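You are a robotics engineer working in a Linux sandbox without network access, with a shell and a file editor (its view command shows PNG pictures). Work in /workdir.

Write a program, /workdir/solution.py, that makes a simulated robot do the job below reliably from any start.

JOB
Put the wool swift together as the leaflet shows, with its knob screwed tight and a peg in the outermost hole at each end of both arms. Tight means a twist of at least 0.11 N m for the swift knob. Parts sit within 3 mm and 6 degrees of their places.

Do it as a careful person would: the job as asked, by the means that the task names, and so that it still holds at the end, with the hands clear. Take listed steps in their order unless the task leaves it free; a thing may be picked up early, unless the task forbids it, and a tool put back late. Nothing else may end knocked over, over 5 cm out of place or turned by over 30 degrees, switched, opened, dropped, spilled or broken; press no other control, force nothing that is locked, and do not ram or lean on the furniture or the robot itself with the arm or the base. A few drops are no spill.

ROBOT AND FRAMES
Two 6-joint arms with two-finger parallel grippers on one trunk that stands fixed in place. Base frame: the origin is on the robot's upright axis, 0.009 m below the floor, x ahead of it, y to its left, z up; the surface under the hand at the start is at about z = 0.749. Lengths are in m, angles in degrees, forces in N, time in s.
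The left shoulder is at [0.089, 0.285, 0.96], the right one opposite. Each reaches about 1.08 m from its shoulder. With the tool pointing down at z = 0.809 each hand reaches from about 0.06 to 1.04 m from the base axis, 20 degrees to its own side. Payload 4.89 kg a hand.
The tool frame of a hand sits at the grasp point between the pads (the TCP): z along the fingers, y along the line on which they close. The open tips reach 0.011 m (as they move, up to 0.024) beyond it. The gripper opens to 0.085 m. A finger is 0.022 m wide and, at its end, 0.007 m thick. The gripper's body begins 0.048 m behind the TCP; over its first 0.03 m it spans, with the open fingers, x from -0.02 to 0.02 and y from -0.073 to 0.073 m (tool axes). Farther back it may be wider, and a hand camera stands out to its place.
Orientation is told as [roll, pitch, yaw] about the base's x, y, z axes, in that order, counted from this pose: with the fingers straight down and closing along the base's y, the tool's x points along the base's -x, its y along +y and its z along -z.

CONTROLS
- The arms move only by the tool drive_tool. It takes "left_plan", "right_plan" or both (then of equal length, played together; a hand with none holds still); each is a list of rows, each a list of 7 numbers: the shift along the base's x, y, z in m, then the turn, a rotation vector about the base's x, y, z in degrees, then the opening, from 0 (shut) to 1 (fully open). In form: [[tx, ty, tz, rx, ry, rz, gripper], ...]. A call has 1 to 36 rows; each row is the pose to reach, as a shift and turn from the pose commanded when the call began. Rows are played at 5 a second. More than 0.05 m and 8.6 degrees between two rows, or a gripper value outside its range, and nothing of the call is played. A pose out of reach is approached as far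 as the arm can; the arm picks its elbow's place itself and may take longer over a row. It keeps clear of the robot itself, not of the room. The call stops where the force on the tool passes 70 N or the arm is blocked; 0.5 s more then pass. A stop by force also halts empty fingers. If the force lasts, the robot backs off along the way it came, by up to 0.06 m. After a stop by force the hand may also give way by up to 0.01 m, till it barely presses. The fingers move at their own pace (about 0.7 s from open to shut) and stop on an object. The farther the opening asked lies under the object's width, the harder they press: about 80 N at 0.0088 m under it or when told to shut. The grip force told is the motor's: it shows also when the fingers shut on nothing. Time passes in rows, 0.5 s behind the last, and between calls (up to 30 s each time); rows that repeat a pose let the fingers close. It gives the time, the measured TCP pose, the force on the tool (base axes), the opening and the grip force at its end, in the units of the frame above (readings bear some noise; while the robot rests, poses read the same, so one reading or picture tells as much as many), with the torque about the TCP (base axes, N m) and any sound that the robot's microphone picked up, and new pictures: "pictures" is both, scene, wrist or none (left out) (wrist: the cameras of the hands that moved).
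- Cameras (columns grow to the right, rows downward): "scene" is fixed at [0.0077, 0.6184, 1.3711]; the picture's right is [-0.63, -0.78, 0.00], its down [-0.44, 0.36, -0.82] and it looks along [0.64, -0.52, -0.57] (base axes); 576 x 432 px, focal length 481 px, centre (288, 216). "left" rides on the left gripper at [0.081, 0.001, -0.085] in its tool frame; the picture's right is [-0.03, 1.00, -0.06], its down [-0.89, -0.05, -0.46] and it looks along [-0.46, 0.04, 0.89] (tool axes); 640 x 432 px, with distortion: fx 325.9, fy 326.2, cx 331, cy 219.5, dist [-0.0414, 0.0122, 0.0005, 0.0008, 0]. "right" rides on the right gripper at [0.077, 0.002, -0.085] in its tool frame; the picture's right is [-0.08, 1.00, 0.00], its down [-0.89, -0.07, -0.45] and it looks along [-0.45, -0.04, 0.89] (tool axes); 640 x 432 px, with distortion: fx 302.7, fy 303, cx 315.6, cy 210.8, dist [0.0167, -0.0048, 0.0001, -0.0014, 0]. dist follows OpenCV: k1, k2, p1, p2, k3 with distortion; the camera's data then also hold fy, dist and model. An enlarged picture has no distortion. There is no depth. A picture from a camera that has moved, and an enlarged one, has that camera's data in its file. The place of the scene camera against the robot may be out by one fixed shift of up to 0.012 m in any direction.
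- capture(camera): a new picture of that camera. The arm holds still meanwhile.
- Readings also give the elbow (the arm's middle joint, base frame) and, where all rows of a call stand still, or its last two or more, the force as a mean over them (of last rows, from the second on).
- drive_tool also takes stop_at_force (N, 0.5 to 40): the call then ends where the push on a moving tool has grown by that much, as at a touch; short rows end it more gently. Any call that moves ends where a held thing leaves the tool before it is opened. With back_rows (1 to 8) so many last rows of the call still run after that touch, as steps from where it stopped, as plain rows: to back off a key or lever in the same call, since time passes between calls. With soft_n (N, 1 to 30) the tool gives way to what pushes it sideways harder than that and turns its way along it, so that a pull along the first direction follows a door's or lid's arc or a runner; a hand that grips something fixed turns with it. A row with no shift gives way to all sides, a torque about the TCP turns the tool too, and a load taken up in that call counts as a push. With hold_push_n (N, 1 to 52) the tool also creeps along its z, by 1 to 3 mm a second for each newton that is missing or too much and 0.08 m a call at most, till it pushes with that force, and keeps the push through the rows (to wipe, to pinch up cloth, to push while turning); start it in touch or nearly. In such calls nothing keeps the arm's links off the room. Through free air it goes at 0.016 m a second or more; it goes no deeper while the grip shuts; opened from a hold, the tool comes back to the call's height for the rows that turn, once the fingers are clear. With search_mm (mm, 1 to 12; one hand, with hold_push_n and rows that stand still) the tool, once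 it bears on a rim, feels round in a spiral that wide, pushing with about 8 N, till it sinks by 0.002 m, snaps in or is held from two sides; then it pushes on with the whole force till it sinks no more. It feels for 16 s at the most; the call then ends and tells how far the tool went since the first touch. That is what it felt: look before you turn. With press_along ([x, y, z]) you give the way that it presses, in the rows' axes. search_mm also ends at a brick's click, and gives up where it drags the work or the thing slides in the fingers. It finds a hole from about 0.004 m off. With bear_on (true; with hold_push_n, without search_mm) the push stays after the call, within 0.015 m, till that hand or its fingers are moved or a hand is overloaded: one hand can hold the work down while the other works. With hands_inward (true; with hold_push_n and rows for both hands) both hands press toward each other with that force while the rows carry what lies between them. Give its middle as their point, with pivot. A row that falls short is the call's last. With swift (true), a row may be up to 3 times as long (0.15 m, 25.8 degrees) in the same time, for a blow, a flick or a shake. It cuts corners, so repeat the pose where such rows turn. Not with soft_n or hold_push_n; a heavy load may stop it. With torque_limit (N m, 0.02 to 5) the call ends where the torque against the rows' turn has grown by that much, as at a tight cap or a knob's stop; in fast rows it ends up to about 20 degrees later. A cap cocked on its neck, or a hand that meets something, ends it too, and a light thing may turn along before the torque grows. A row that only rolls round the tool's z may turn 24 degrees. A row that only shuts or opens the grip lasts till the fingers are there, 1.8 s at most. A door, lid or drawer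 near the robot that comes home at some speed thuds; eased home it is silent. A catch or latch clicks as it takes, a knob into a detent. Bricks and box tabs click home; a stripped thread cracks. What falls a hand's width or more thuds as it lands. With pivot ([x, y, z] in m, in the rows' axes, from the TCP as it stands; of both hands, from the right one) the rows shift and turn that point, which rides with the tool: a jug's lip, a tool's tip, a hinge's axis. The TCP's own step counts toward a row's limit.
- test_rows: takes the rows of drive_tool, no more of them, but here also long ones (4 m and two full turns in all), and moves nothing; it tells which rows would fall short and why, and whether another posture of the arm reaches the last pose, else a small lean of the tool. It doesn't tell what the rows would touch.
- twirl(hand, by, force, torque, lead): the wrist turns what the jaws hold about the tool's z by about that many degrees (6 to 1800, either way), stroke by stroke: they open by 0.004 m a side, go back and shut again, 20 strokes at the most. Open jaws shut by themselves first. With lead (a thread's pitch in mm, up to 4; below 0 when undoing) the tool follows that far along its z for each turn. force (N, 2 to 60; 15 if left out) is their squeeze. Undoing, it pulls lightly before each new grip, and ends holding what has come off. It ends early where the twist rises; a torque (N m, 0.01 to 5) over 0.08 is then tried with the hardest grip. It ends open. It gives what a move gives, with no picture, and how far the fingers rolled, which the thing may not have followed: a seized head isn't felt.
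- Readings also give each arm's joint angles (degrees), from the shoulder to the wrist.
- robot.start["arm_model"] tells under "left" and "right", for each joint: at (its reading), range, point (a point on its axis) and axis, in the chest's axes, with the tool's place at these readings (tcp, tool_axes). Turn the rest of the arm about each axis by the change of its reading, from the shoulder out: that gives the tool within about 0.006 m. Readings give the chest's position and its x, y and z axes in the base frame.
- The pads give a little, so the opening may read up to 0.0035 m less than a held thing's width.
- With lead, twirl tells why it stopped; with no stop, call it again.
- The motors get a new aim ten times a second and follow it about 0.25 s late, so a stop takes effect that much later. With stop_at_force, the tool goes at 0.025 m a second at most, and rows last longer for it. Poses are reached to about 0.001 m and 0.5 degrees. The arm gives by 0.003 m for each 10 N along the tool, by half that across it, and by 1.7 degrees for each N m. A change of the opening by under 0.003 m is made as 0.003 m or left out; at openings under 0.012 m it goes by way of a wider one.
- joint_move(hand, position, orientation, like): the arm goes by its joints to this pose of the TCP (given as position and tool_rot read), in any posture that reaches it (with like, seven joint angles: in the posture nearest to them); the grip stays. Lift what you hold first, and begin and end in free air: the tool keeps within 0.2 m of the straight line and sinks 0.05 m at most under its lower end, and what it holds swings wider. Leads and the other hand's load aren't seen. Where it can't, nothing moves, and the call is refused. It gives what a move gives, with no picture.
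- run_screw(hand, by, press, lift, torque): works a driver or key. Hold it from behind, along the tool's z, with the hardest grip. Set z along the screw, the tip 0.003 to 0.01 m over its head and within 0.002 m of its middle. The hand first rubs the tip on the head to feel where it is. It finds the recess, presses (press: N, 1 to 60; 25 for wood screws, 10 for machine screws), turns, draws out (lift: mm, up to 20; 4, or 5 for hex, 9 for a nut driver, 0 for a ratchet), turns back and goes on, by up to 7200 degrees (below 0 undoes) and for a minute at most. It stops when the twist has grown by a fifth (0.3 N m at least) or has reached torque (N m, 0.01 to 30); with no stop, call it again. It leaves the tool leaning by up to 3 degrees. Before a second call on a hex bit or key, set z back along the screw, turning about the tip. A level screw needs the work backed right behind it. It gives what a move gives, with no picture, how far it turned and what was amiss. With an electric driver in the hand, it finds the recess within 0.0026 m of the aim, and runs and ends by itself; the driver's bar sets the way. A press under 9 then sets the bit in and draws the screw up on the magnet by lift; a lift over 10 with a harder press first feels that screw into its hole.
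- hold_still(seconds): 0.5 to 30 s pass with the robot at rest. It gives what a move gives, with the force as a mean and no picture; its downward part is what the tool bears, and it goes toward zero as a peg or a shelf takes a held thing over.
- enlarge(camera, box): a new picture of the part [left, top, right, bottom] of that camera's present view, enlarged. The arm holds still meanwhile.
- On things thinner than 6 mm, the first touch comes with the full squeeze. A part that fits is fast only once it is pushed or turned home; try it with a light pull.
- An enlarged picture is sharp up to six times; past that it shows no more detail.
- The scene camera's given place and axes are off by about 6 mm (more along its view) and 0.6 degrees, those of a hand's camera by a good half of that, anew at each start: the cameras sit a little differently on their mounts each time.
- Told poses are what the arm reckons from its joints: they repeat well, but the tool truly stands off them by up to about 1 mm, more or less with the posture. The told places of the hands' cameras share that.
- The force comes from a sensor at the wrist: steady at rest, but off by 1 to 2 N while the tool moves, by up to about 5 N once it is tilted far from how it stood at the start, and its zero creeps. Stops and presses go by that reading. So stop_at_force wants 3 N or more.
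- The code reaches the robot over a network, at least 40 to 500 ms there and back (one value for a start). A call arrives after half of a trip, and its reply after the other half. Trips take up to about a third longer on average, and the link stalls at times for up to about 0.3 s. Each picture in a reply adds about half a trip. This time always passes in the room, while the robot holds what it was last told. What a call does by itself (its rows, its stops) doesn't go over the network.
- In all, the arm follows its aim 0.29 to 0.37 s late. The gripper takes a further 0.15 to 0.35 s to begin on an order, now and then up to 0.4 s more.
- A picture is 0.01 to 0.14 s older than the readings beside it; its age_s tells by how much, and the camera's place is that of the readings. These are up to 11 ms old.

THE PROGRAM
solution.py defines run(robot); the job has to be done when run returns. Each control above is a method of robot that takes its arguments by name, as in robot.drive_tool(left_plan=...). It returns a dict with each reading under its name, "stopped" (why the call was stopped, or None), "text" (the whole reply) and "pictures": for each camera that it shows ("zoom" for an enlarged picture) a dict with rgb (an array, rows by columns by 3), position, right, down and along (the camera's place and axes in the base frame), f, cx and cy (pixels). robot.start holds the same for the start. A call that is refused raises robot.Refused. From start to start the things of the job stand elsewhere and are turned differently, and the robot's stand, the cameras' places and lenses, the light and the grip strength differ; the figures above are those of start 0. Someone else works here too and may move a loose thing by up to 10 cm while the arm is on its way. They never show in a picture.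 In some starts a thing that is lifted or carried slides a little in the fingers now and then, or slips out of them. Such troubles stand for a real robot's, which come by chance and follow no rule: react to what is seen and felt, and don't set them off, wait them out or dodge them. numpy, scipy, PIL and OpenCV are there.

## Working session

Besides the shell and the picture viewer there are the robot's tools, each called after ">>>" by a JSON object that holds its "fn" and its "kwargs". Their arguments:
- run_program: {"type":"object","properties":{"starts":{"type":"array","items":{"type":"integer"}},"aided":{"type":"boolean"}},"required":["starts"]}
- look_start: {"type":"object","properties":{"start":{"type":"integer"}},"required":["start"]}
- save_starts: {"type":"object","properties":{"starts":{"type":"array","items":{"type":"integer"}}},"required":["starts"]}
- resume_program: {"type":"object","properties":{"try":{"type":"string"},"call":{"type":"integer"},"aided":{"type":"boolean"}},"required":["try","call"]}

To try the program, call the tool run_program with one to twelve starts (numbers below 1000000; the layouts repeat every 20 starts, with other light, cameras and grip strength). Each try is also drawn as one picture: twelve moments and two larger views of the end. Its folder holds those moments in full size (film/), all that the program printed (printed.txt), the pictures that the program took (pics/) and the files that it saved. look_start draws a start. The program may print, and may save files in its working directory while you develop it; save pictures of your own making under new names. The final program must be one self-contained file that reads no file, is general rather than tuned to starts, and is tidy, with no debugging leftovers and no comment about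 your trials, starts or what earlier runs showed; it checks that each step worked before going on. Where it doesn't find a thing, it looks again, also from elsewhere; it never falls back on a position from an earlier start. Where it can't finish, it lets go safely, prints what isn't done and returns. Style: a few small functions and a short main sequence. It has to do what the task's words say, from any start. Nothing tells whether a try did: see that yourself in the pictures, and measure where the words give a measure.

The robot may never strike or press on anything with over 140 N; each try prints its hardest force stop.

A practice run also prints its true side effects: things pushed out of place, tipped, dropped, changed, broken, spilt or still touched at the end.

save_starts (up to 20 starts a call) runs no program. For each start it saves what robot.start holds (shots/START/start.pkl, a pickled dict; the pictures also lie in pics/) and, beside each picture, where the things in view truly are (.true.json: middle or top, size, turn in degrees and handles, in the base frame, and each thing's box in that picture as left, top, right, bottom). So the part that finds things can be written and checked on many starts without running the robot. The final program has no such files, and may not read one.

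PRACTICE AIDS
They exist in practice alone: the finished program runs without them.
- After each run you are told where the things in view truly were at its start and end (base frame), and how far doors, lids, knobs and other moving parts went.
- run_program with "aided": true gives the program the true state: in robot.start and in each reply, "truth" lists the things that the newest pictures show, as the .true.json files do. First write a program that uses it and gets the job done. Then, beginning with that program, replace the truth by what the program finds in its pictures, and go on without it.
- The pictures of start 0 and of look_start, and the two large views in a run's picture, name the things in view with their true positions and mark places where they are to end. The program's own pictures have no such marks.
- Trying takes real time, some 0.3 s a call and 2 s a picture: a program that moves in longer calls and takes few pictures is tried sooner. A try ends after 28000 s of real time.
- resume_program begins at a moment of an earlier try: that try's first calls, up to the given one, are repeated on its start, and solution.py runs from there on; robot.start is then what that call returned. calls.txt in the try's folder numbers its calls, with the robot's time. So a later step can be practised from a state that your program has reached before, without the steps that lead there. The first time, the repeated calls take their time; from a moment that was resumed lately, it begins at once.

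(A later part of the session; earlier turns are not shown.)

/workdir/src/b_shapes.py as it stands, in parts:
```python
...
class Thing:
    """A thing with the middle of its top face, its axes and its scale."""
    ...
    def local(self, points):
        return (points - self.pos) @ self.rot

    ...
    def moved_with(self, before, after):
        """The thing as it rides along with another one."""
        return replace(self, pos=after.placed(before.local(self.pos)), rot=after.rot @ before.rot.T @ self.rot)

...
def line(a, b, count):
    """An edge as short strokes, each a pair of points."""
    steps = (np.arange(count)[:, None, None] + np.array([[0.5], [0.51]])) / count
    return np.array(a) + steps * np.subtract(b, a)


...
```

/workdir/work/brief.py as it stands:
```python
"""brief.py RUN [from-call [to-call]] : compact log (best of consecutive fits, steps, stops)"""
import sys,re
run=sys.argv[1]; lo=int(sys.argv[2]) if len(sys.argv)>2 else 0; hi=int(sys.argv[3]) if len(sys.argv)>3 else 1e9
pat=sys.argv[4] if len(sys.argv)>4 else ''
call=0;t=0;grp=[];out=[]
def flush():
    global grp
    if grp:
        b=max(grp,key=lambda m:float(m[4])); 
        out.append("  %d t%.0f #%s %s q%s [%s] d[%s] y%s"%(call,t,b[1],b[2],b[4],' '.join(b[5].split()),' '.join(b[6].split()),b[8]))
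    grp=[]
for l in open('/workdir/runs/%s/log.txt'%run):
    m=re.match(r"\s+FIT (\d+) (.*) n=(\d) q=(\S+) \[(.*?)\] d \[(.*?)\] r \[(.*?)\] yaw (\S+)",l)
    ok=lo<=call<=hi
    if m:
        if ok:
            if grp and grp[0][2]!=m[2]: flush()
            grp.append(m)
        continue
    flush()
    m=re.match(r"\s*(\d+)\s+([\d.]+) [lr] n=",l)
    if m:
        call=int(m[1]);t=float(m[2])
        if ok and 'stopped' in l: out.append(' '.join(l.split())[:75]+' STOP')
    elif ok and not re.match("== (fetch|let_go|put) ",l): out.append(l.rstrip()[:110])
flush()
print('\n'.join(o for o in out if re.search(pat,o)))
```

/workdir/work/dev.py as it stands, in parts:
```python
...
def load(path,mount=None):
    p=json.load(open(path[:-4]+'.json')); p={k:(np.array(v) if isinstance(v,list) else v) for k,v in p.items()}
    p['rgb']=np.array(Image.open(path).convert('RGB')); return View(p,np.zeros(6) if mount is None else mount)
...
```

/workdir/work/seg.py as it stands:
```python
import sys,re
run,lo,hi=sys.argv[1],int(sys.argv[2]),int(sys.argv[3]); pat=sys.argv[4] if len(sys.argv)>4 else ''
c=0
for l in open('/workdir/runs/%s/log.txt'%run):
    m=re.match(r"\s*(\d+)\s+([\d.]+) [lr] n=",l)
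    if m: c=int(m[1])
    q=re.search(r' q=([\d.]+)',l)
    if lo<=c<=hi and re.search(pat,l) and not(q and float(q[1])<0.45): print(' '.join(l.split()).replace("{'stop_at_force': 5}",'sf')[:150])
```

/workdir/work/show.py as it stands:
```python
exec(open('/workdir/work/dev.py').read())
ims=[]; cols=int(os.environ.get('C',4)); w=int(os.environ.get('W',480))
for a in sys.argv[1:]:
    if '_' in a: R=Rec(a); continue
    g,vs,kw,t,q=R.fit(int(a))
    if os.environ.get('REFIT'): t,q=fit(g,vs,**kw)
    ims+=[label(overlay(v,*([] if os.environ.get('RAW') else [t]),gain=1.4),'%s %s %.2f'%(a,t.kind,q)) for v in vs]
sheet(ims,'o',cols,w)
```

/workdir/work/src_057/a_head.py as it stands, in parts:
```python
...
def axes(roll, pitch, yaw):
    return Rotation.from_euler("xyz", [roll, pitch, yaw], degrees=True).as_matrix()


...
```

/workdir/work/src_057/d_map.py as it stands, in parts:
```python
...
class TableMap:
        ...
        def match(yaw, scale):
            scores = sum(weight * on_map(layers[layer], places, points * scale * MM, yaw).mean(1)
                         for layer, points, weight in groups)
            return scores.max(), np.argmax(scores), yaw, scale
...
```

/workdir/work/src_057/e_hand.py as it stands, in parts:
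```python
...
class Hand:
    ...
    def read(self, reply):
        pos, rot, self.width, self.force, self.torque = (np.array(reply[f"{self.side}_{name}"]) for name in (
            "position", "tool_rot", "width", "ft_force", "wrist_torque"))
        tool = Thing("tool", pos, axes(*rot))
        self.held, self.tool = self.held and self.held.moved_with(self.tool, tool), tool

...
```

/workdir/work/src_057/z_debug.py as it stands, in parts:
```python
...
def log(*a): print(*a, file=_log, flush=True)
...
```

```bash
cd /workdir && python work/seg.py 060_start164 655 695 | grep -v "FIT.*peg" | sed 's/ Tz.*//; s/ r \[.*//; s/ w1[56].[0-9]//' | cut -c1-110; echo ---170; python work/brief.py 060_start170 0 720 | cut -c1-110 | grep -B8 -m1 TROUBLE
```

```text
655 1482.6 r n=4 [ 0.3554 -0.0136 1.0383] [-0.1, -0.3, 95.2] F [ 0.7 -0.9 -0.1]
656 1487.9 r n=21 [ 0.3547 -0.015 0.9418] [0.2, -0.7, 95.2] F [ 1.2 -0.7 0.3]
658 1491.2 r n=5 [ 0.3552 -0.0153 0.9237] [0.6, -0.5, 95.2] F [ 1.6 -0.8 -0.1]
FIT 273 arm end n=1 q=0.81 [ 0.3548 -0.0149 0.8122] d [0.2 0.6 0.3]
FIT 275 arm end n=1 q=0.80 [ 0.3549 -0.0151 0.8125] d [-0. 0.2 0.3]
661 1494.6 r n=4 [ 0.3545 -0.0161 0.9234] [0.6, -0.5, 95.2] F [ 1.8 -1.1 -0.1]
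FIT 277 arm end n=1 q=0.85 [ 0.3547 -0.015 0.8125] d [0.1 0. 0.3]
663 1497.2 r n=4 [ 0.3551 -0.0169 0.9235] [0.6, -0.5, 95.2] F [ 1.4 -0.4 0.6]
FIT 279 arm end n=1 q=0.84 [ 0.3547 -0.015 0.8125] d [0.1 0. 0.3]
665 1499.8 r n=4 [ 0.3548 -0.0167 0.9235] [0.6, -0.5, 95.2] F [ 1.7 -0.7 -0.1]
FIT 281 arm end n=1 q=0.86 [ 0.3547 -0.015 0.8125] d [0.1 0. 0.3]
667 1502.4 r n=4 [ 0.3546 -0.0165 0.9235] [0.6, -0.5, 95.2] F [ 1.7 -0.9 -0.5]
FIT 283 arm end n=1 q=0.84 [ 0.3547 -0.015 0.8125] d [0.1 0. 0.3]
669 1505.0 r n=4 [ 0.3543 -0.0162 0.9234] [0.6, -0.5, 95.2] F [ 2. -0.8 0. ]
FIT 285 arm end n=1 q=0.88 [ 0.3548 -0.0152 0.8125] d [0.1 0.2 0.3]
671 1507.5 r n=4 [ 0.3538 -0.0162 0.9233] [0.6, -0.5, 95.2] F [ 1.6 -0.8 0.1]
FIT 287 arm end n=1 q=0.80 [ 0.3549 -0.0151 0.8125] d [-0. 0.2 0.3]
673 1510.1 r n=4 [ 0.354 -0.0162 0.9234] [0.6, -0.5, 95.2] F [ 1.8 -1.5 -0.2]
FIT 289 arm end n=1 q=0.90 [ 0.3549 -0.0151 0.8125] d [-0. 0.2 0.3]
675 1512.7 r n=4 [ 0.3541 -0.0159 0.9234] [0.6, -0.5, 95.2] F [ 1.8 -1. -0.4]
FIT 291 arm end n=1 q=0.82 [ 0.3548 -0.0151 0.8124] d [0.1 0.1 0.2]
677 1515.3 r n=4 [ 0.3541 -0.0162 0.9234] [0.6, -0.5, 95.2] F [ 1.3 -0.7 0. ]
FIT 293 arm end n=1 q=0.84 [ 0.3548 -0.0152 0.8124] d [0.1 0.2 0.2]
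679 1517.9 r n=4 [ 0.3542 -0.0163 0.9234] [0.6, -0.5, 95.2] F [ 1.8 -0.5 0. ]
FIT 295 arm end n=1 q=0.89 [ 0.3548 -0.0151 0.8124] d [0. 0.2 0.3]
681 1520.5 r n=4 [ 0.3543 -0.0164 0.9233] [0.6, -0.5, 95.2] F [ 1.6 -0.3 0.1]
FIT 297 arm end n=1 q=0.85 [ 0.3548 -0.0151 0.8124] d [0.1 0.2 0.2]
683 1523.1 r n=4 [ 0.3542 -0.0164 0.9234] [0.6, -0.5, 95.2] F [ 1.8 -0.3 -0.2]
FIT 299 arm end n=1 q=0.85 [ 0.3548 -0.0151 0.8124] d [0. 0.2 0.2]
685 1525.8 r n=4 [ 0.3545 -0.0159 0.9235] [0.6, -0.5, 95.2] F [ 1.6 -1.2 0.1]
FIT 301 arm end n=1 q=0.84 [ 0.3548 -0.0151 0.8124] d [0.1 0.2 0.2]
687 1528.4 r n=4 [ 0.3543 -0.0162 0.9234] [0.6, -0.5, 95.2] F [ 1.4 -1.2 0.4]
FIT 303 arm end n=1 q=0.88 [ 0.3548 -0.0151 0.8124] d [0.1 0.2 0.2]
689 1530.4 r n=1 [ 0.3545 -0.0162 0.9234] [0.6, -0.5, 95.2] F [ 1.4 -1. 0.4]
690 1534.9 r n=17 [ 0.3549 -0.016 0.908 ] [0.8, -0.3, 94.8] F [ 2.8 -1. 0.7]
FIT 304 arm end n=1 q=0.54 [ 0.3546 -0.0151 0.8105] d [ 0.3 0.2 -1.6]
FIT 305 arm end n=1 q=0.51 [ 0.3546 -0.015 0.8103] d [0.3 0.1 1.6]
SOUND thud, thud
692 1541.1 r n=22 [ 0.3545 -0.0166 0.9279] [1.0, -0.3, 94.7] F [ 1.4 -1. -0.3]
693 1543.3 r n=6 [ 0.3543 -0.0167 1.0384] [1.0, -0.3, 94.7] F [ 1.2 -0.9 -0.4]
694 1545.2 r n=4 [ 0.4662 -0.0217 1.0385] [0.0, 0.1, 95.1] F [ 0.5 -1.3 -0.3]
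---170
== survey 0 call 0
  MAP lower arm [0.7267 0.1934 0.759 ] yaw 73
  MAP upper arm [0.6422 0.2158 0.759 ] yaw 83
  29 t52 #0 arm end q0.73 [0.6669 0.4167 0.759] d[1. -1.5 0.] y83.3
  31 t54 #1 arm end q0.24 [0.667 0.4245 0.7593] d[8.1 0.2 0.] y83.5
!! TROUBLE in survey the arm end was not seen where it should be
```

```bash
cd /workdir && cat > work/ins.py <<'EOF'
exec(open('/workdir/work/dev.py').read())
import re
rows=[]
for run in sorted(sum([glob.glob('/workdir/runs/%s_*'%a) for a in sys.argv[1:]],[])):
    r=pickle.load(open(run+'/rec.pkl','rb')); F=r['fits']; tool=None; cur=None; num=None
    for l in open(run+'/log.txt'):
        m=re.match(r"\s*(\d+)\s+[\d.]+ ([lr]) n=(\d+) \[(.*?)\] \[(.*?)\] w(\S+) F \[(.*?)\]",l)
        if m: call=int(m[1]); side=m[2]; tool=Thing('tool',np.array(m[4].split(),float),axes(*map(float,m[5].split(',')))); force=np.array(m[7].split(),float); continue
        if l.startswith('== set_peg'): num=l.split()[2]
        if 'SOUND' in l and rows and rows[-1]['run']==run and call-rows[-1]['call']<9: rows[-1]['thud']=1
        m=re.match(r"\s+FIT (\d+)",l)
        if not m: continue
        g,vs,kw,t,q,who=F[int(m[1])]; sh=tuple(kw.get('shift',())); T=Thing(*t)
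        if sh==(0.5,0.5,0): peg,ptool,f0=T,tool,force; cur=None
        elif sh==(1.5,2,1): hole=T
        elif sh==(0.3,0.3,3):
            if cur is None:
                p=peg.moved_with(ptool,tool)
                cur=dict(run=run,call=call,num=num,side=side,aim=hole.local(peg.base)[:2]*1000,miss=hole.local(p.base)*1000,tilt=np.degrees(p.rot[:,2]@hole.rot)[:2],dz=[],thud=0,F=(force-f0)@hole.rot,fit=int(m[1]),s=hole.scale); rows.append(cur); k=0
            k+=1
            if k%2: first=(q,T)
            else: cur['dz'].append(round(1000*float(max(first,(q,T),key=lambda x:x[0])[1].pos[2]-hole.pos[2]),1))
np.set_printoptions(precision=2)
bad=[x for x in rows if len(x['dz'])<3 or min(x['dz'])<-1.5 or x['thud']]
print(len(rows),'insertions',len(bad),'bad')
for x in bad: print(x['run'][-12:],x['call'],x['fit'],x['num'],x['side'],'aim',x['aim'],'miss',x['miss'],'tilt',x['tilt'],x['dz'],'F',x['F'],'thud'*x['thud'])
M=np.array([x['miss'][:2] for x in rows]); A=np.array([x['aim'] for x in rows]); print('miss',M.mean(0),M.std(0),'aim',A.mean(0),A.std(0),'drift',(M-A).std(0))
im=np.full((500,500,3),255,np.uint8)
for k in range(-4,5): cv2.line(im,(250+k*50,0),(250+k*50,500),(220,220,220) if k else (0,0,0)); cv2.line(im,(0,250+k*50),(500,250+k*50),(220,220,220) if k else (0,0,0))
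for x in rows: b=any(x is y for y in bad); cv2.circle(im,(int(250+250*x['miss'][0]),int(250-250*x['miss'][1])),5 if b else 2,(255,0,0) if b else (0,90,0),-1)
Image.fromarray(im).save('/workdir/work/o.png')
EOF
python work/ins.py 050 051 054 056 057 060
```

```text
300 insertions 11 bad
050_start124 437 125 inner r aim [ 0.23 -0.04] miss [ 0.49 -0.37 -2.7 ] tilt [ 0.06 -0.02] [1.7, 0.9, -13.8] F [0.23 0.28 0.6 ] 
051_start103 869 820 2 r aim [ 0.01 -0.09] miss [-0.44  0.31 -2.85] tilt [-0.14  0.05] [0.1, -1.4, -3.3] F [-0.04 -0.45  0.4 ] 
054_start107 775 337 3 r aim [0.27 0.21] miss [ 0.19  0.31 -2.63] tilt [ 0.6 -0.2] [0.0, 0.2, -0.4] F [-0.38  0.23  0.6 ] thud
054_start111 689 205 1 r aim [ 0.21 -0.19] miss [ 0.05 -0.55 -3.46] tilt [0.49 0.15] [-0.8, -0.7, -1.8] F [0.65 0.19 1.4 ] 
057_start146 475 146 0 r aim [ 0.27 -0.02] miss [ 0.7  -0.47 -3.58] tilt [0.13 0.26] [1.7] F [ 0.46 -0.44  0.3 ] 
057_start148 549 224 2 r aim [0.3 0.1] miss [ 0.66  0.16 -3.38] tilt [0.19 0.03] [-1.8] F [-0.15  0.52  0.6 ] 
057_start150 651 286 4 r aim [ 0.23 -0.17] miss [ 0.05 -0.08 -4.03] tilt [ 0.68 -0.35] [-0.3, -0.1, -1.6] F [ 0.31 -0.07  0.6 ] 
060_start164 690 304 4 r aim [ 0.42 -0.03] miss [ 0.1   0.17 -3.98] tilt [ 0.23 -0.03] [-1.9] F [-1.41 -0.08  0.3 ] thud
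060_start164 1304 732 0 r aim [0.11 0.19] miss [-0.    0.02 -2.91] tilt [-0.45  0.01] [-2.4] F [ 0.18 -0.13  0.8 ] 
060_start164 1375 804 0 r aim [1.18 0.28] miss [ 0.71  0.25 -3.16] tilt [ 0.41 -0.21] [-2.6] F [0.04 0.2  0.3 ] 
060_start169 713 303 4 r aim [0.05 0.11] miss [ 0.55 -0.04 -2.78] tilt [0.13 0.29] [-1.5] F [ 0.3  -0.28  0.6 ] 
miss [0.13 0.01] [0.24 0.27] aim [0.18 0.02] [0.14 0.11] drift [0.23 0.24]
```

View /workdir/work/o.png

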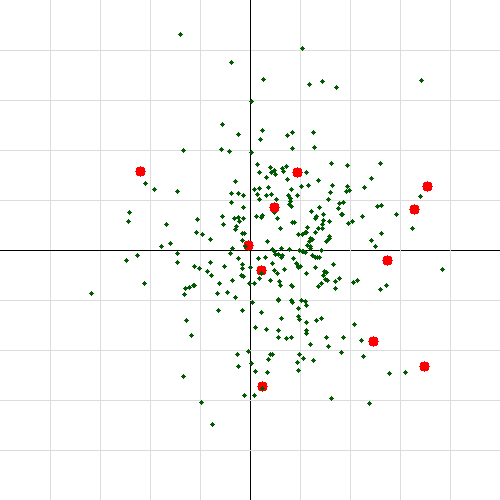

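```bash
cd /workdir && C=3 W=520 python work/show.py 060_start164 302 303 304 730 731 732; python work/seg.py 060_start164 1298 1307 | sed 's/ Tz.*//' | cut -c1-120
```

```text
1299 2802.7 r n=4 [0.5275 0.1283 0.9219] [0.9, 0.2, 8.4] w16.4 F [ 1.6 -0.5 -0.7]
FIT 728 peg n=1 q=0.99 [0.5273 0.1288 0.9331] d [0. 0.1 0. ] r [0. 0. 0.] yaw 8.4 s 1.016
FIT 729 inner hole n=1 q=0.62 [0.5277 0.1283 0.809 ] d [-0.9 1.4 -0.2] r [0. 0. 0.1] yaw 98.5 s 1.016
1301 2805.3 r n=4 [0.5276 0.128 0.9219] [0.9, 0.2, 8.4] w16.4 F [ 1.2 -0.7 -1.2]
FIT 730 peg n=1 q=0.99 [0.5274 0.1284 0.9331] d [-0. -0.1 0. ] r [0. 0. 0.] yaw 8.4 s 1.016
FIT 731 inner hole n=1 q=0.62 [0.5277 0.1283 0.809 ] d [-0.9 1.3 -0.2] r [-0. -0. 0.1] yaw 98.5 s 1.016
1303 2807.3 r n=1 [0.5275 0.1277 0.9219] [0.9, 0.2, 8.4] w16.0 F [ 1.1 -0.3 -1. ]
1304 2811.8 r n=17 [0.5278 0.1278 0.9067] [0.9, 0.2, 8.4] w16.0 F [ 1.3 -0.5 -0.4]
1306 2818.0 r n=22 [0.5275 0.1276 0.9261] [0.9, 0.2, 8.4] w16.0 F [ 1.2 -0.1 -1.5]
1307 2820.2 r n=6 [0.5275 0.1274 1.0372] [0.8, 0.3, 8.4] w16.0 F [ 1.1 -0.3 -0.9]
```

View /workdir/work/o.png

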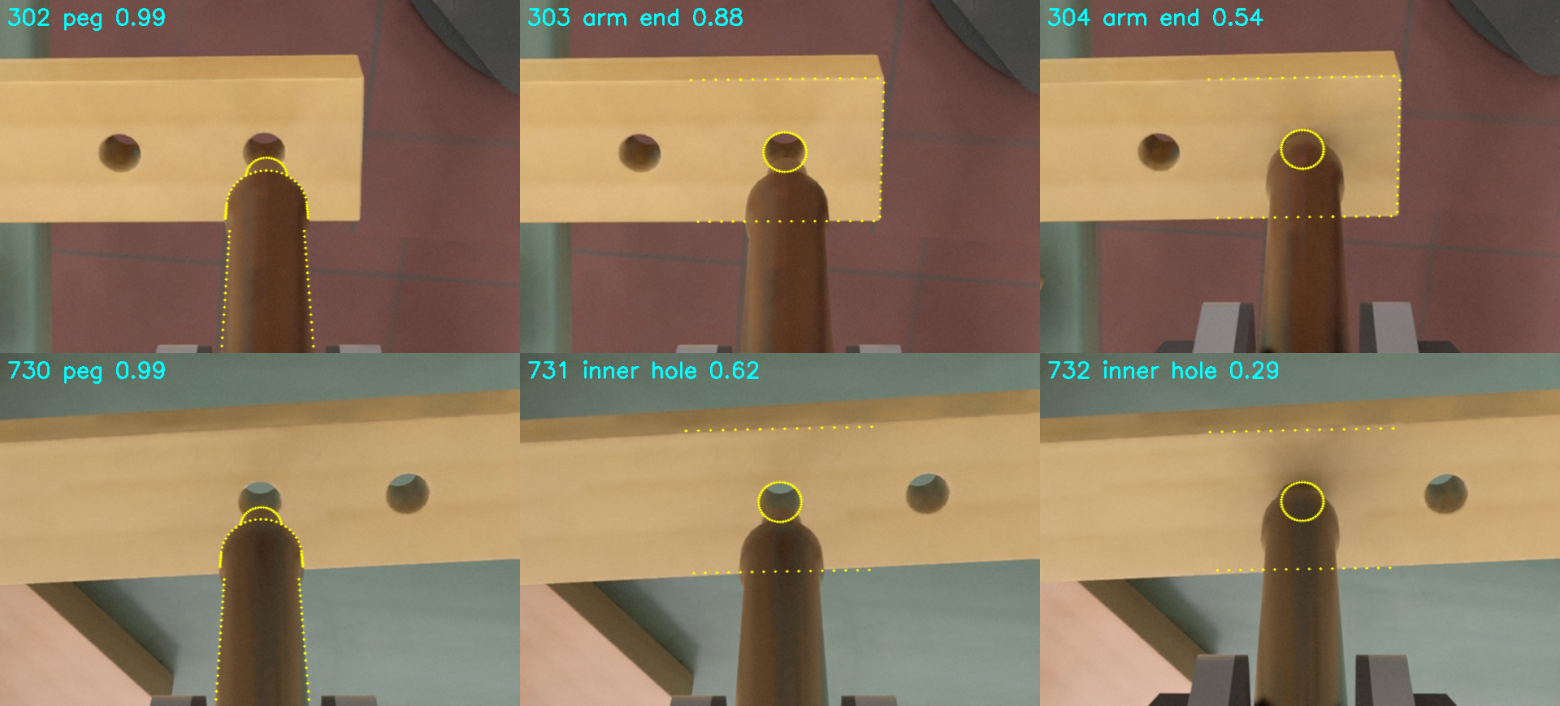

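```bash
cd /workdir && wc -l src/*.py && cat src/h_job.py
```

```text
   88 src/a_head.py
  145 src/b_shapes.py
  134 src/c_fit.py
  133 src/d_map.py
  197 src/e_hand.py
  255 src/f_bench.py
  256 src/g_handling.py
  152 src/g_zfallen.py
  212 src/h_job.py
   70 src/z_debug.py
 1642 total

# ---------------------------------------------------------------- the job

# Where to aim a peg (mm): out along the arm, as it catches more easily on the hole's inner side, and across it.
PEG_AIMS = [(0.15, 0), (0.3, 0), (0.2, 0.4), (0.2, -0.4), (0, 0), (0.2, 0.8), (0.2, -0.8)]


def seesaw(bench, thing, way):
    """The poses of a thing on an arm's end as a peg's weight tips that end down (1) or up (-1)."""
    hub = bench.arms[0]
    axis = way * heading(bearing(thing.pos - hub.pos) + 90)
    return [thing.moved_with(hub, replace(hub, rot=spin(angle * axis) @ hub.rot)) for angle in (0, 1.6, 3.2)]


def inspect(bench, seat, hand):
    """The part that sits on this seat, as measured in close-ups from one side or, failing that, another."""
    poses, sway = (seesaw(bench, seat, 1), 8) if seat.kind == "peg" else (lobe_turns(seat), 3)
    for yaw in (seat.yaw, hand.easy_yaw(seat.pos) + 60):
        part, support = best_fit(side_views(bench, hand, seat, yaw), poses, shift=(sway, sway, 2), turn=yaw_doubt(seat))
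        if support > 0.35 and any(abs(part.pos[2] - pose.pos[2]) < 3 * MM for pose in poses):
            return part
    raise Trouble(f"the {seat.kind} does not sit in its place")


def set_up_foot(bench):
    """Stand the spindle foot where there is room for the whole swift."""
    locate(bench, "lower arm")
    foot = locate(bench, "spindle foot")
    site = choose_site(bench, foot)
    clear_way(bench, site, site)
    if not np.allclose(site.placed(np.eye(3)), foot.placed(np.eye(3))):
        hand, site = fetch(bench, foot, site)
        put(bench, hand, site, bench.level + 0.003)
        hand.release()
        foot = inspect(bench, site, hand)
    bench.forget(foot)
    bench.swift.append(foot)


def next_seat(bench):
    seat = seats(bench.swift[0])[len(bench.swift)]
    if seat.kind == "knob":
        return seat.standing_at(bench.spindle.pos[2] - 4 * MM)
    return replace(seat, rot=bench.swift[-1].turned(90).rot) if seat.kind == "upper arm" else seat


def wound_back(hand, knob):
    """The knob, turned so that the hand on it has a whole stroke ahead."""
    return knob.turned(hand.easy_yaw(knob.pos) + 162 - knob.yaw)


def stroke(hand):
    """Turn the held knob as far as the wrist goes, and tell whether it is tight. The push keeps the feet still."""
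    resisted = any(hand.swing(-157.5, hand.held.pos, 4.5, hold_push_n=20, torque_limit=0.08) for _ in range(2))
    for _ in range(24 * resisted):
        if hand.torque[2] < TIGHT:
            hand.swing(-1, hand.held.pos, 0.3, hold_push_n=20)
    tight = hand.torque[2] >= TIGHT
    hand.drive(np.zeros((5, 6)), hold_push_n=2)
    return tight


def add_part(bench):
    """Put the next part of the stack on the spindle."""
    seat = next_seat(bench)
    part = locate(bench, seat.kind, seat)
    clear_way(bench, seat, bench.swift[0])
    hand, seat = fetch(bench, part, seat)
    if seat.kind == "knob":
        seat = wound_back(hand, seat)
    views, _ = clear_views(bench, hand, [bench.spindle], seat.yaw, shift=(3, 3, 0))
    tip = measure(views, bench.spindle, shift=(3, 3, 0.7))
    seat = seat.moved_with(bench.spindle, tip)
    bench.shift_swift(bench.spindle, tip)
    put(bench, hand, seat, tip.pos[2])
    if seat.kind == "knob" and hand.held:
        stroke(hand)
    hand.release()
    bench.swift.append(inspect(bench, seat, hand))


def tighten(bench):
    """Screw the knob down stroke by stroke."""
    hand, knob, _ = plan_grip(bench, bench.swift[-1])
    knob = wound_back(hand, reach_round(bench, hand, knob))
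    for _ in range(12):
        hand.go(grip_pose(knob))
        hand.shut_on(knob)
        tight = stroke(hand)
        knob = replace(knob, pos=hand.held.pos * (1, 1, 0) + (knob.pos[2] - PITCH * 315 / 360) * UP)
        hand.release()
        if tight:
            break
    else:
        raise Trouble("the knob did not come tight")
    bench.swift[-1] = inspect(bench, seats(bench.swift[0])[-1], hand)
    bench.tight = True


def find_hole(bench, hand, level_hole, yaw):
    """An arm's hole as it is now. Its height comes from two clear looks along the arm, between which it may swing."""
    guesses = seesaw(bench, level_hole, -1)
    views, (first, hole) = clear_views(bench, hand, guesses, yaw, shift=(4, 15, 1), turn=(0, 0, 5))
    ways = np.column_stack([views[0].eye - first.pos, views[1].eye - hole.pos, hole.rot[:, 1]])
    pos = hole.pos + ways[:, 1] * np.linalg.solve(ways, first.pos - hole.pos)[1]
    slope = np.degrees((pos - level_hole.pos)[2] / span(pos - bench.spindle.pos))
    return replace(hole, pos=pos, rot=axes(0, -slope, hole.yaw))


def sight(hand, hole):
    """Measure the held peg's tip and the hole under it in one picture."""
    views = [hand.look(hole.raised(0.02))]
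    hand.held = measure(views, hand.held, shift=(0.5, 0.5, 0))
    return measure(views, hole, shift=(1.5, 2, 1), turn=(0, 0, 0.5))


def enters(hand, hole, depth):
    """Sink the held peg's tip and tell whether it is in the hole. On the rim it tips the arm with hardly any force."""
    hand.feel_to(hand.tool.raised(hole.pos[2] - depth - hand.held.base[2]), step=0.001)
    seen, support = best_fit([hand.look(hole.raised(0.02))], (hole, hole.raised(-depth)), shift=(0.3, 0.3, 3))
    return support > 0.2 and abs(seen.pos[2] - hole.pos[2]) < 0.42 * depth


def holes(bench):
    """An inner hole of the upper arm, and the four outermost holes, again the upper arm's first."""
    lower_arm, upper_arm = bench.arms
    return [upper_arm.turned(180).beside("inner hole", INNER_CIRCLE), *arm_ends(upper_arm), *arm_ends(lower_arm)]


def set_peg(bench, number):
    """Stand a peg in one of the holes, which the peg opposite may have raised."""
    peg = locate(bench, "peg", peg_in(holes(bench)[number]).turned(90))
    turn_arms(bench)
    level_hole = holes(bench)[number]
    hand, seat = fetch(bench, peg, peg_in(level_hole).turned(90))
    bench.swift.append(seat)
    for outward, across in PEG_AIMS:
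        hole = find_hole(bench, hand, level_hole, seat.yaw)
        seat.pos = np.array([*hole.pos[:2], min(hole.pos[2], level_hole.pos[2] + 2 * MM) + seat.size[2]])
        travel(bench, hand, hand.bringing(seat))
        poise(hand, seat.standing_at(hole.pos[2]))
        hole = sight(hand, hole)
        hand.aim(lambda: sight(hand, hole).placed(np.array([outward, across, 0]) * MM), 0.3 * MM)
        if all(enters(hand, hole, depth * MM) for depth in (3.5, 6, 9.5)):
            hand.feel_to(hand.tool.raised(seat.pos[2] + 1.5 * MM - hand.held.pos[2]), step=0.0015)
            hand.release()
            return
        ease_out(hand)
    raise Trouble("a peg did not go into its hole")


def check_peg(bench, peg):
    """Count a peg as loose again if it stands askew or its hole is seen to be empty."""
    hand, way, _ = plan_grip(bench, peg)
    try:
        inspect(bench, peg, hand)
    except Trouble:
        if not identify(bench, peg):
            find_hole(bench, hand, min(holes(bench), key=lambda hole: hole.distance(peg.pos)), way.yaw)
        bench.swift.remove(peg)


def empty_ends(bench):
    """The numbers of the outermost holes that have no peg, after another look at those that had one."""
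    for peg in bench.swift[len(STACK):]:
        check_peg(bench, peg)
    return [number for number, hole in enumerate(holes(bench))
            if number and all(hole.distance(peg.pos) > 0 for peg in bench.swift[len(STACK):])]


def set_pegs(bench):
    """A lone peg at its end would tip the upper arm, so one of the lower arm's pegs first serves as a counterweight."""
    while ends := empty_ends(bench):
        if len(bench.swift) == len(STACK):
            set_peg(bench, 0)
        for end in ends[:-2]:
            set_peg(bench, end)
        inner_hole = holes(bench)[0]
        bench.swift = [part for part in bench.swift if inner_hole.distance(part.pos) > 0]
        bench.loose.append(peg_in(inner_hole).turned(90))
        for end in ends[-2:]:
            set_peg(bench, end)


def assemble(bench):
    """Do whatever is left of the job."""
    if not bench.swift:
        set_up_foot(bench)
    while len(bench.swift) < len(STACK):
        add_part(bench)
        turn_arms(bench)
    if not bench.tight:
        tighten(bench)
    set_pegs(bench)
    turn_arms(bench)


def run(robot):
    bench = Bench(robot)
    for aside in (0, 0.04, -0.04, 0.02, -0.02, 0.06) * 2:
        try:
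            survey(bench, aside)
            assemble(bench)
            break
        except (Trouble, robot.Refused) as trouble:
            print(f"Trouble: {trouble}.")
            let_go(bench)
    else:
        steps = [f"fit the {kind}" for kind in STACK[len(bench.swift):]] + ["tighten the knob"] * (not bench.tight)
        print("Not done:", *steps, "set all four pegs", sep="\n- ")
    with suppress(Trouble, robot.Refused):
        withdraw(bench)
```

```bash
cd /workdir && cat src/g_handling.py
```

```text
# ---------------------------------------------------------------- handling parts

# Shifts (mm) along and across the fingers and turns (degrees) to try where a part catches.
WIGGLES = [(0, 0, 0), (0.5, 0, 0.7), (-0.5, 0, -0.7), (0, 0.5, 1.4), (0, -0.5, -1.4),
           (1.1, 0, 0), (-1.1, 0, 0), (0, 1.1, 0), (0, -1.1, 0)]


def travel(bench, hand, pose, ray=UP):
    """Move to where a ray from a pose is high enough to pass over the kit, and if need be over the leaflet."""
    for other in bench.hands:
        if other is not hand:
            other.park()
    hang = np.linalg.norm(hand.tool.pos - hand.held.base) + 0.01 if hand.held else FINGER_TIP
    for top in (max(thing.pos[2] for thing in bench.loose + bench.swift), bench.level + 0.25):
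        goal = replace(pose, pos=pose.pos + ray * (top + hang + 0.02 - pose.pos[2]))
        if on_map(bench.room, np.zeros((1, 3)), hand.sweep(goal)[:, ::3].reshape(-1, 3), 0).min() > 0.02:
            break
    hand.rise(goal.pos[2])
    hand.go(goal)


def descend(hand, pose):
    if hand.feel_to(pose, step=0.005):
        raise Trouble(f"the {hand.side} hand met something on its way down")


def ease_out(hand):
    """Draw a peg out of an arm, slowly so as not to tip that."""
    hand.go(hand.tool.raised(0.02), 0.001)


def free_turn(bench, angle):
    """As much of a turn as the swift's arms can make without meeting anything."""
    tall = np.concatenate([bench.clutter, *(peg.bulk() for peg in bench.lying("peg"))])
    tall = tall[tall[:, 2] < bench.level + 0.05]

    def free(turn):
        return all(np.all(arm.turned(turn).distance(tall) > 0.012) for arm in bench.arms)
    return [0, *takewhile(free, np.linspace(0.1, 1, 10) * angle)][-1]


def turn_arms(bench, aside=0):
    """Nudge the arms, with the open fingers astride of one, to so many degrees off their pose in the leaflet."""
    angle = len(bench.arms) == 2 and free_turn(bench, wrap(bench.swift[0].yaw + 45 + aside - bench.arms[1].yaw, 90))
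    if abs(angle) > 4.5:
        hand, arm, _ = plan_grip(bench, bench.arms[1])
        tool, play = grip_pose(arm.beside(arm.kind, 42)), 7.2 * np.sign(angle) / arm.scale
        hand.opening = arm.size[1] + 0.024
        travel(bench, hand, tool)
        descend(hand, tool)
        for turn, step in ((play, 1), (0.1 * angle, 0.3), (0.8 * angle, 1.1), (0.1 * angle, 0.3), (-play, 1.5)):
            hand.swing(turn, bench.spindle.pos, step)
        bench.shift_swift(arm, arm.turned(angle), STACK.index("lower arm"))


def uncover(bench, reason):
    """Give a part up for now. Where that keeps happening it may lie under the swift's arms, so they are turned."""
    turn_arms(bench, next(bench.arm_turns))
    raise Trouble(reason)


def side_view(bench, hand, thing, yaw, side):
    near, far = (viewpoint(thing.pos, spin(yaw * UP), distance, 0.3 * side) for distance in (0, 1))
    travel(bench, hand, near, far.pos - near.pos)
    return hand.look(thing)


def side_views(bench, hand, thing, yaw):
    """Two close-ups of a thing, which together also tell its height."""
    return [side_view(bench, hand, thing, yaw, side) for side in (-1, 1)]


def clear_views(bench, hand, guesses, yaw, **spread):
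    """Two close-ups, well apart, that show a thing past the held part, and the thing as each of them shows it."""
    views, seen = [], []
    for side in (-1.2, 1.2, 2.2, -2.2):
        view = side_view(bench, hand, guesses[0], yaw, side)
        thing, support = best_fit([view], guesses, **spread)
        if support > 0.6 and all(span(view.eye - other.eye) > 0.045 for other in views):
            views.append(view)
            seen.append(thing)
        if len(views) == 2:
            return views, seen
    raise Trouble(f"the {thing.kind} was not seen where it should be")


def yaw_doubt(thing):
    """How far a thing may be turned from where it is expected, as far as that shows."""
    return 0, 0, 15 if thing.kind == "knob" else 1.5 * (thing.kind in BARS)


def lobe_turns(thing):
    """The thing and, if it is the knob, the same turned by half a lobe."""
    return [thing, thing.turned(22.5)] if thing.kind == "knob" else [thing]


def look_alikes(kind):
    return next(kinds for kinds in (FEET, ARMS, [kind]) if kind in kinds)


def resting(bench, part, place, tilt, yaw):
    """The part as it rests on the table with its middle over a place and its top tilted away from the yaw."""
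    part = replace(part, rot=axes(0, -tilt, yaw))
    part = replace(part, pos=part.pos + place - part.middle)
    return part.raised(bench.level - part.bulk()[:, 2].min())


def crooked(views, peg):
    """A peg that has dropped back askew into its hole, and how well the views show that."""
    rots = [axes(0, -18, yaw) for yaw in range(0, 360, 30)]
    guesses = [replace(peg, pos=peg.pos + (rot[:, 2] - UP) * peg.size[2] + 6 * MM * UP, rot=rot) for rot in rots]
    peg, support = best_fit(views, guesses, shift=(6, 6, 2), turn=(4, 4, 0))
    return peg.pitched(), support


def identify(bench, thing, seat=None):
    """Measure a thing that the map shows, and tell it from its twin. None if it is not there."""
    hand, way, _ = plan_grip(bench, thing, seat)
    views = side_views(bench, hand, thing, way.yaw)
    guesses = [replace(pose, kind=kind) for pose in lobe_turns(thing) for kind in look_alikes(thing.kind)]
    if thing.kind in ("washer", "knob"):
        guesses.append(resting(bench, thing, thing.pos, 180 * (thing.kind == "knob"), 0))
    part, support = best_fit(views, guesses, shift=(5 if thing.kind in STACK else 8, 4, 1), turn=yaw_doubt(thing))
    if thing.kind == "peg" and support < 0.5:
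        part, support = crooked(views, thing)
    bench.forget(thing)
    if support < (0.35 if part.kind in BARS else 0.43) or part.tilt > 90:
        bench.mistaken += [thing] * (thing.kind in STACK)
        return None
    for twin in bench.lying(part.kind):
        twin.kind = thing.kind
    bench.loose.append(part)
    return part


def has_spindle(bench, foot):
    """Tell the spindle foot from a cross foot that lies upside down."""
    hand, way, _ = plan_grip(bench, foot)
    tip = spindle_of(foot)
    return fit(tip, [side_view(bench, hand, tip, way.yaw, 1)], shift=(3, 3, 0))[1] > 0.5


def locate(bench, kind, seat=None):
    """The loose part of this kind that lies nearest to the swift."""
    def rank(thing):
        return thing.kind != kind, min((other.distance(thing.pos) for other in bench.swift), default=0)
    for thing in sorted(bench.lying(*look_alikes(kind)), key=rank):
        part = identify(bench, thing, seat)
        if part and part.kind == kind and (kind != "spindle foot" or has_spindle(bench, part)):
            return part
    return recover(bench, kind)


def reach_round(bench, hand, part):
    """Bring the open fingers round a part, making sure that it is still there. Returns it as last seen."""
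    tool = grip_pose(part)
    hand.opening = part.size[1] + 2 * FINGER_GAP
    travel(bench, hand, tool)
    descend(hand, tool.raised(part.pos[2] + FINGER_TIP + 0.012 - tool.pos[2]))
    seen, support = fit(part, [hand.look(part)], shift=(2, 2, 0), turn=yaw_doubt(part))
    if support < 0.36 or span(seen.pos - part.pos) > 4 * MM:
        raise Trouble(f"the {part.kind} is no longer where it was")
    descend(hand, grip_pose(seen))
    return seen


def fetch(bench, part, seat):
    """Take a loose part. Returns the hand that holds it, and the seat turned to suit that hand."""
    hand, way, seat = plan_grip(bench, part, seat)
    if not clear_of_swift(bench, way, grip_pose(way)):
        uncover(bench, f"the {part.kind} lies too close to the swift")
    hand.shut_on(reach_round(bench, hand, way))
    bench.forget(part)
    if bench.is_low(part):
        bench.taken_from = hand.held
    else:
        ease_out(hand)
    return hand, seat


def check_hold(hand):
    """Measure how the part sits in the fingers. It counts as having slid only if that fits clearly better."""
    part, views = hand.held, [hand.look(hand.held)]
    firm, support = fit(part, views, (2, 0.5, 1), (0.5, 1.5 * (part.kind not in BARS), 0.3))
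    sunk = [part.raised(-depth) for depth in (0, 0.01, 0.02) if depth < part.size[2]]
    slid, rival = best_fit(views, sunk, shift=(7, 0.5, 6), turn=(0.5, 7, 0.3))
    hand.held = (part, firm, slid)[np.argmax([0.3, support, rival - 0.12])]


def poise(hand, entry):
    """Bring the held part, however it sits in the fingers, to a little above the pose in which it enters its place."""
    descend(hand, hand.bringing(entry.raised(0.03)))
    check_hold(hand)
    descend(hand, hand.bringing(entry.raised(0.012)))


def lower(hand, z):
    """Lower the held part till it rests, and tell whether its lower end got down to the height z."""
    gap, before = hand.held.base[2] - z, np.inf
    with suppress(Slip):
        while 2.5 * MM < gap < before - 2 * MM:
            hand.feel_to(hand.tool.raised(-gap - 5 * MM))
            gap, before = hand.held.base[2] - z, gap
    return gap < 5 * MM or not hand.held


def put(bench, hand, seat, z):
    """Lower the held part on to its seat, over or into something that begins at the height z."""
    travel(bench, hand, hand.bringing(seat))
    for x, y, turn in WIGGLES:
        entry = seat.standing_at(z).changed(np.array([x, y, 0, 0, 0, turn, 0]))
        poise(hand, entry)
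        hand.aim(lambda: entry.base, 0.55 * MM)
        if lower(hand, seat.base[2]):
            return
        hand.rise(hand.bringing(entry).pos[2] + 0.03)
    raise Trouble(f"the {seat.kind} did not go down to its place")


def set_down(bench, hand, place):
    """Put the held part on the table, or back on its rest."""
    put(bench, hand, place, place.base[2] + (TENON * place.mm if place.kind == "peg" else 0.003))
    hand.release()
    bench.loose.append(place)


def clear_way(bench, seat, site):
    """Set aside the parts that lie where a bar of the swift has to go."""
    for thing in in_the_way(bench, seat):
        part = identify(bench, thing)
        if not part:
            raise Trouble(f"the {thing.kind} is no longer where it was")
        set_down(bench, *fetch(bench, part, free_place(bench, part, plan_grip(bench, part)[0], site)))


def let_go(bench):
    """Put back what a hand still holds, or failing that lay it down where it is, and open the fingers."""
    for hand in bench.hands:
        with suppress(Trouble, hand.robot.Refused):
            if hand.held:
                set_down(bench, hand, bench.taken_from)
        with suppress(Trouble, hand.robot.Refused):
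            if hand.held:
                lower(hand, bench.level)
        hand.release()


def withdraw(bench):
    """Take both hands, wide open, back up to where they began."""
    for hand in bench.hands:
        hand.park()
    for hand in bench.hands:
        hand.opening = FULL_OPENING
        hand.go(hand.first_tool)
```

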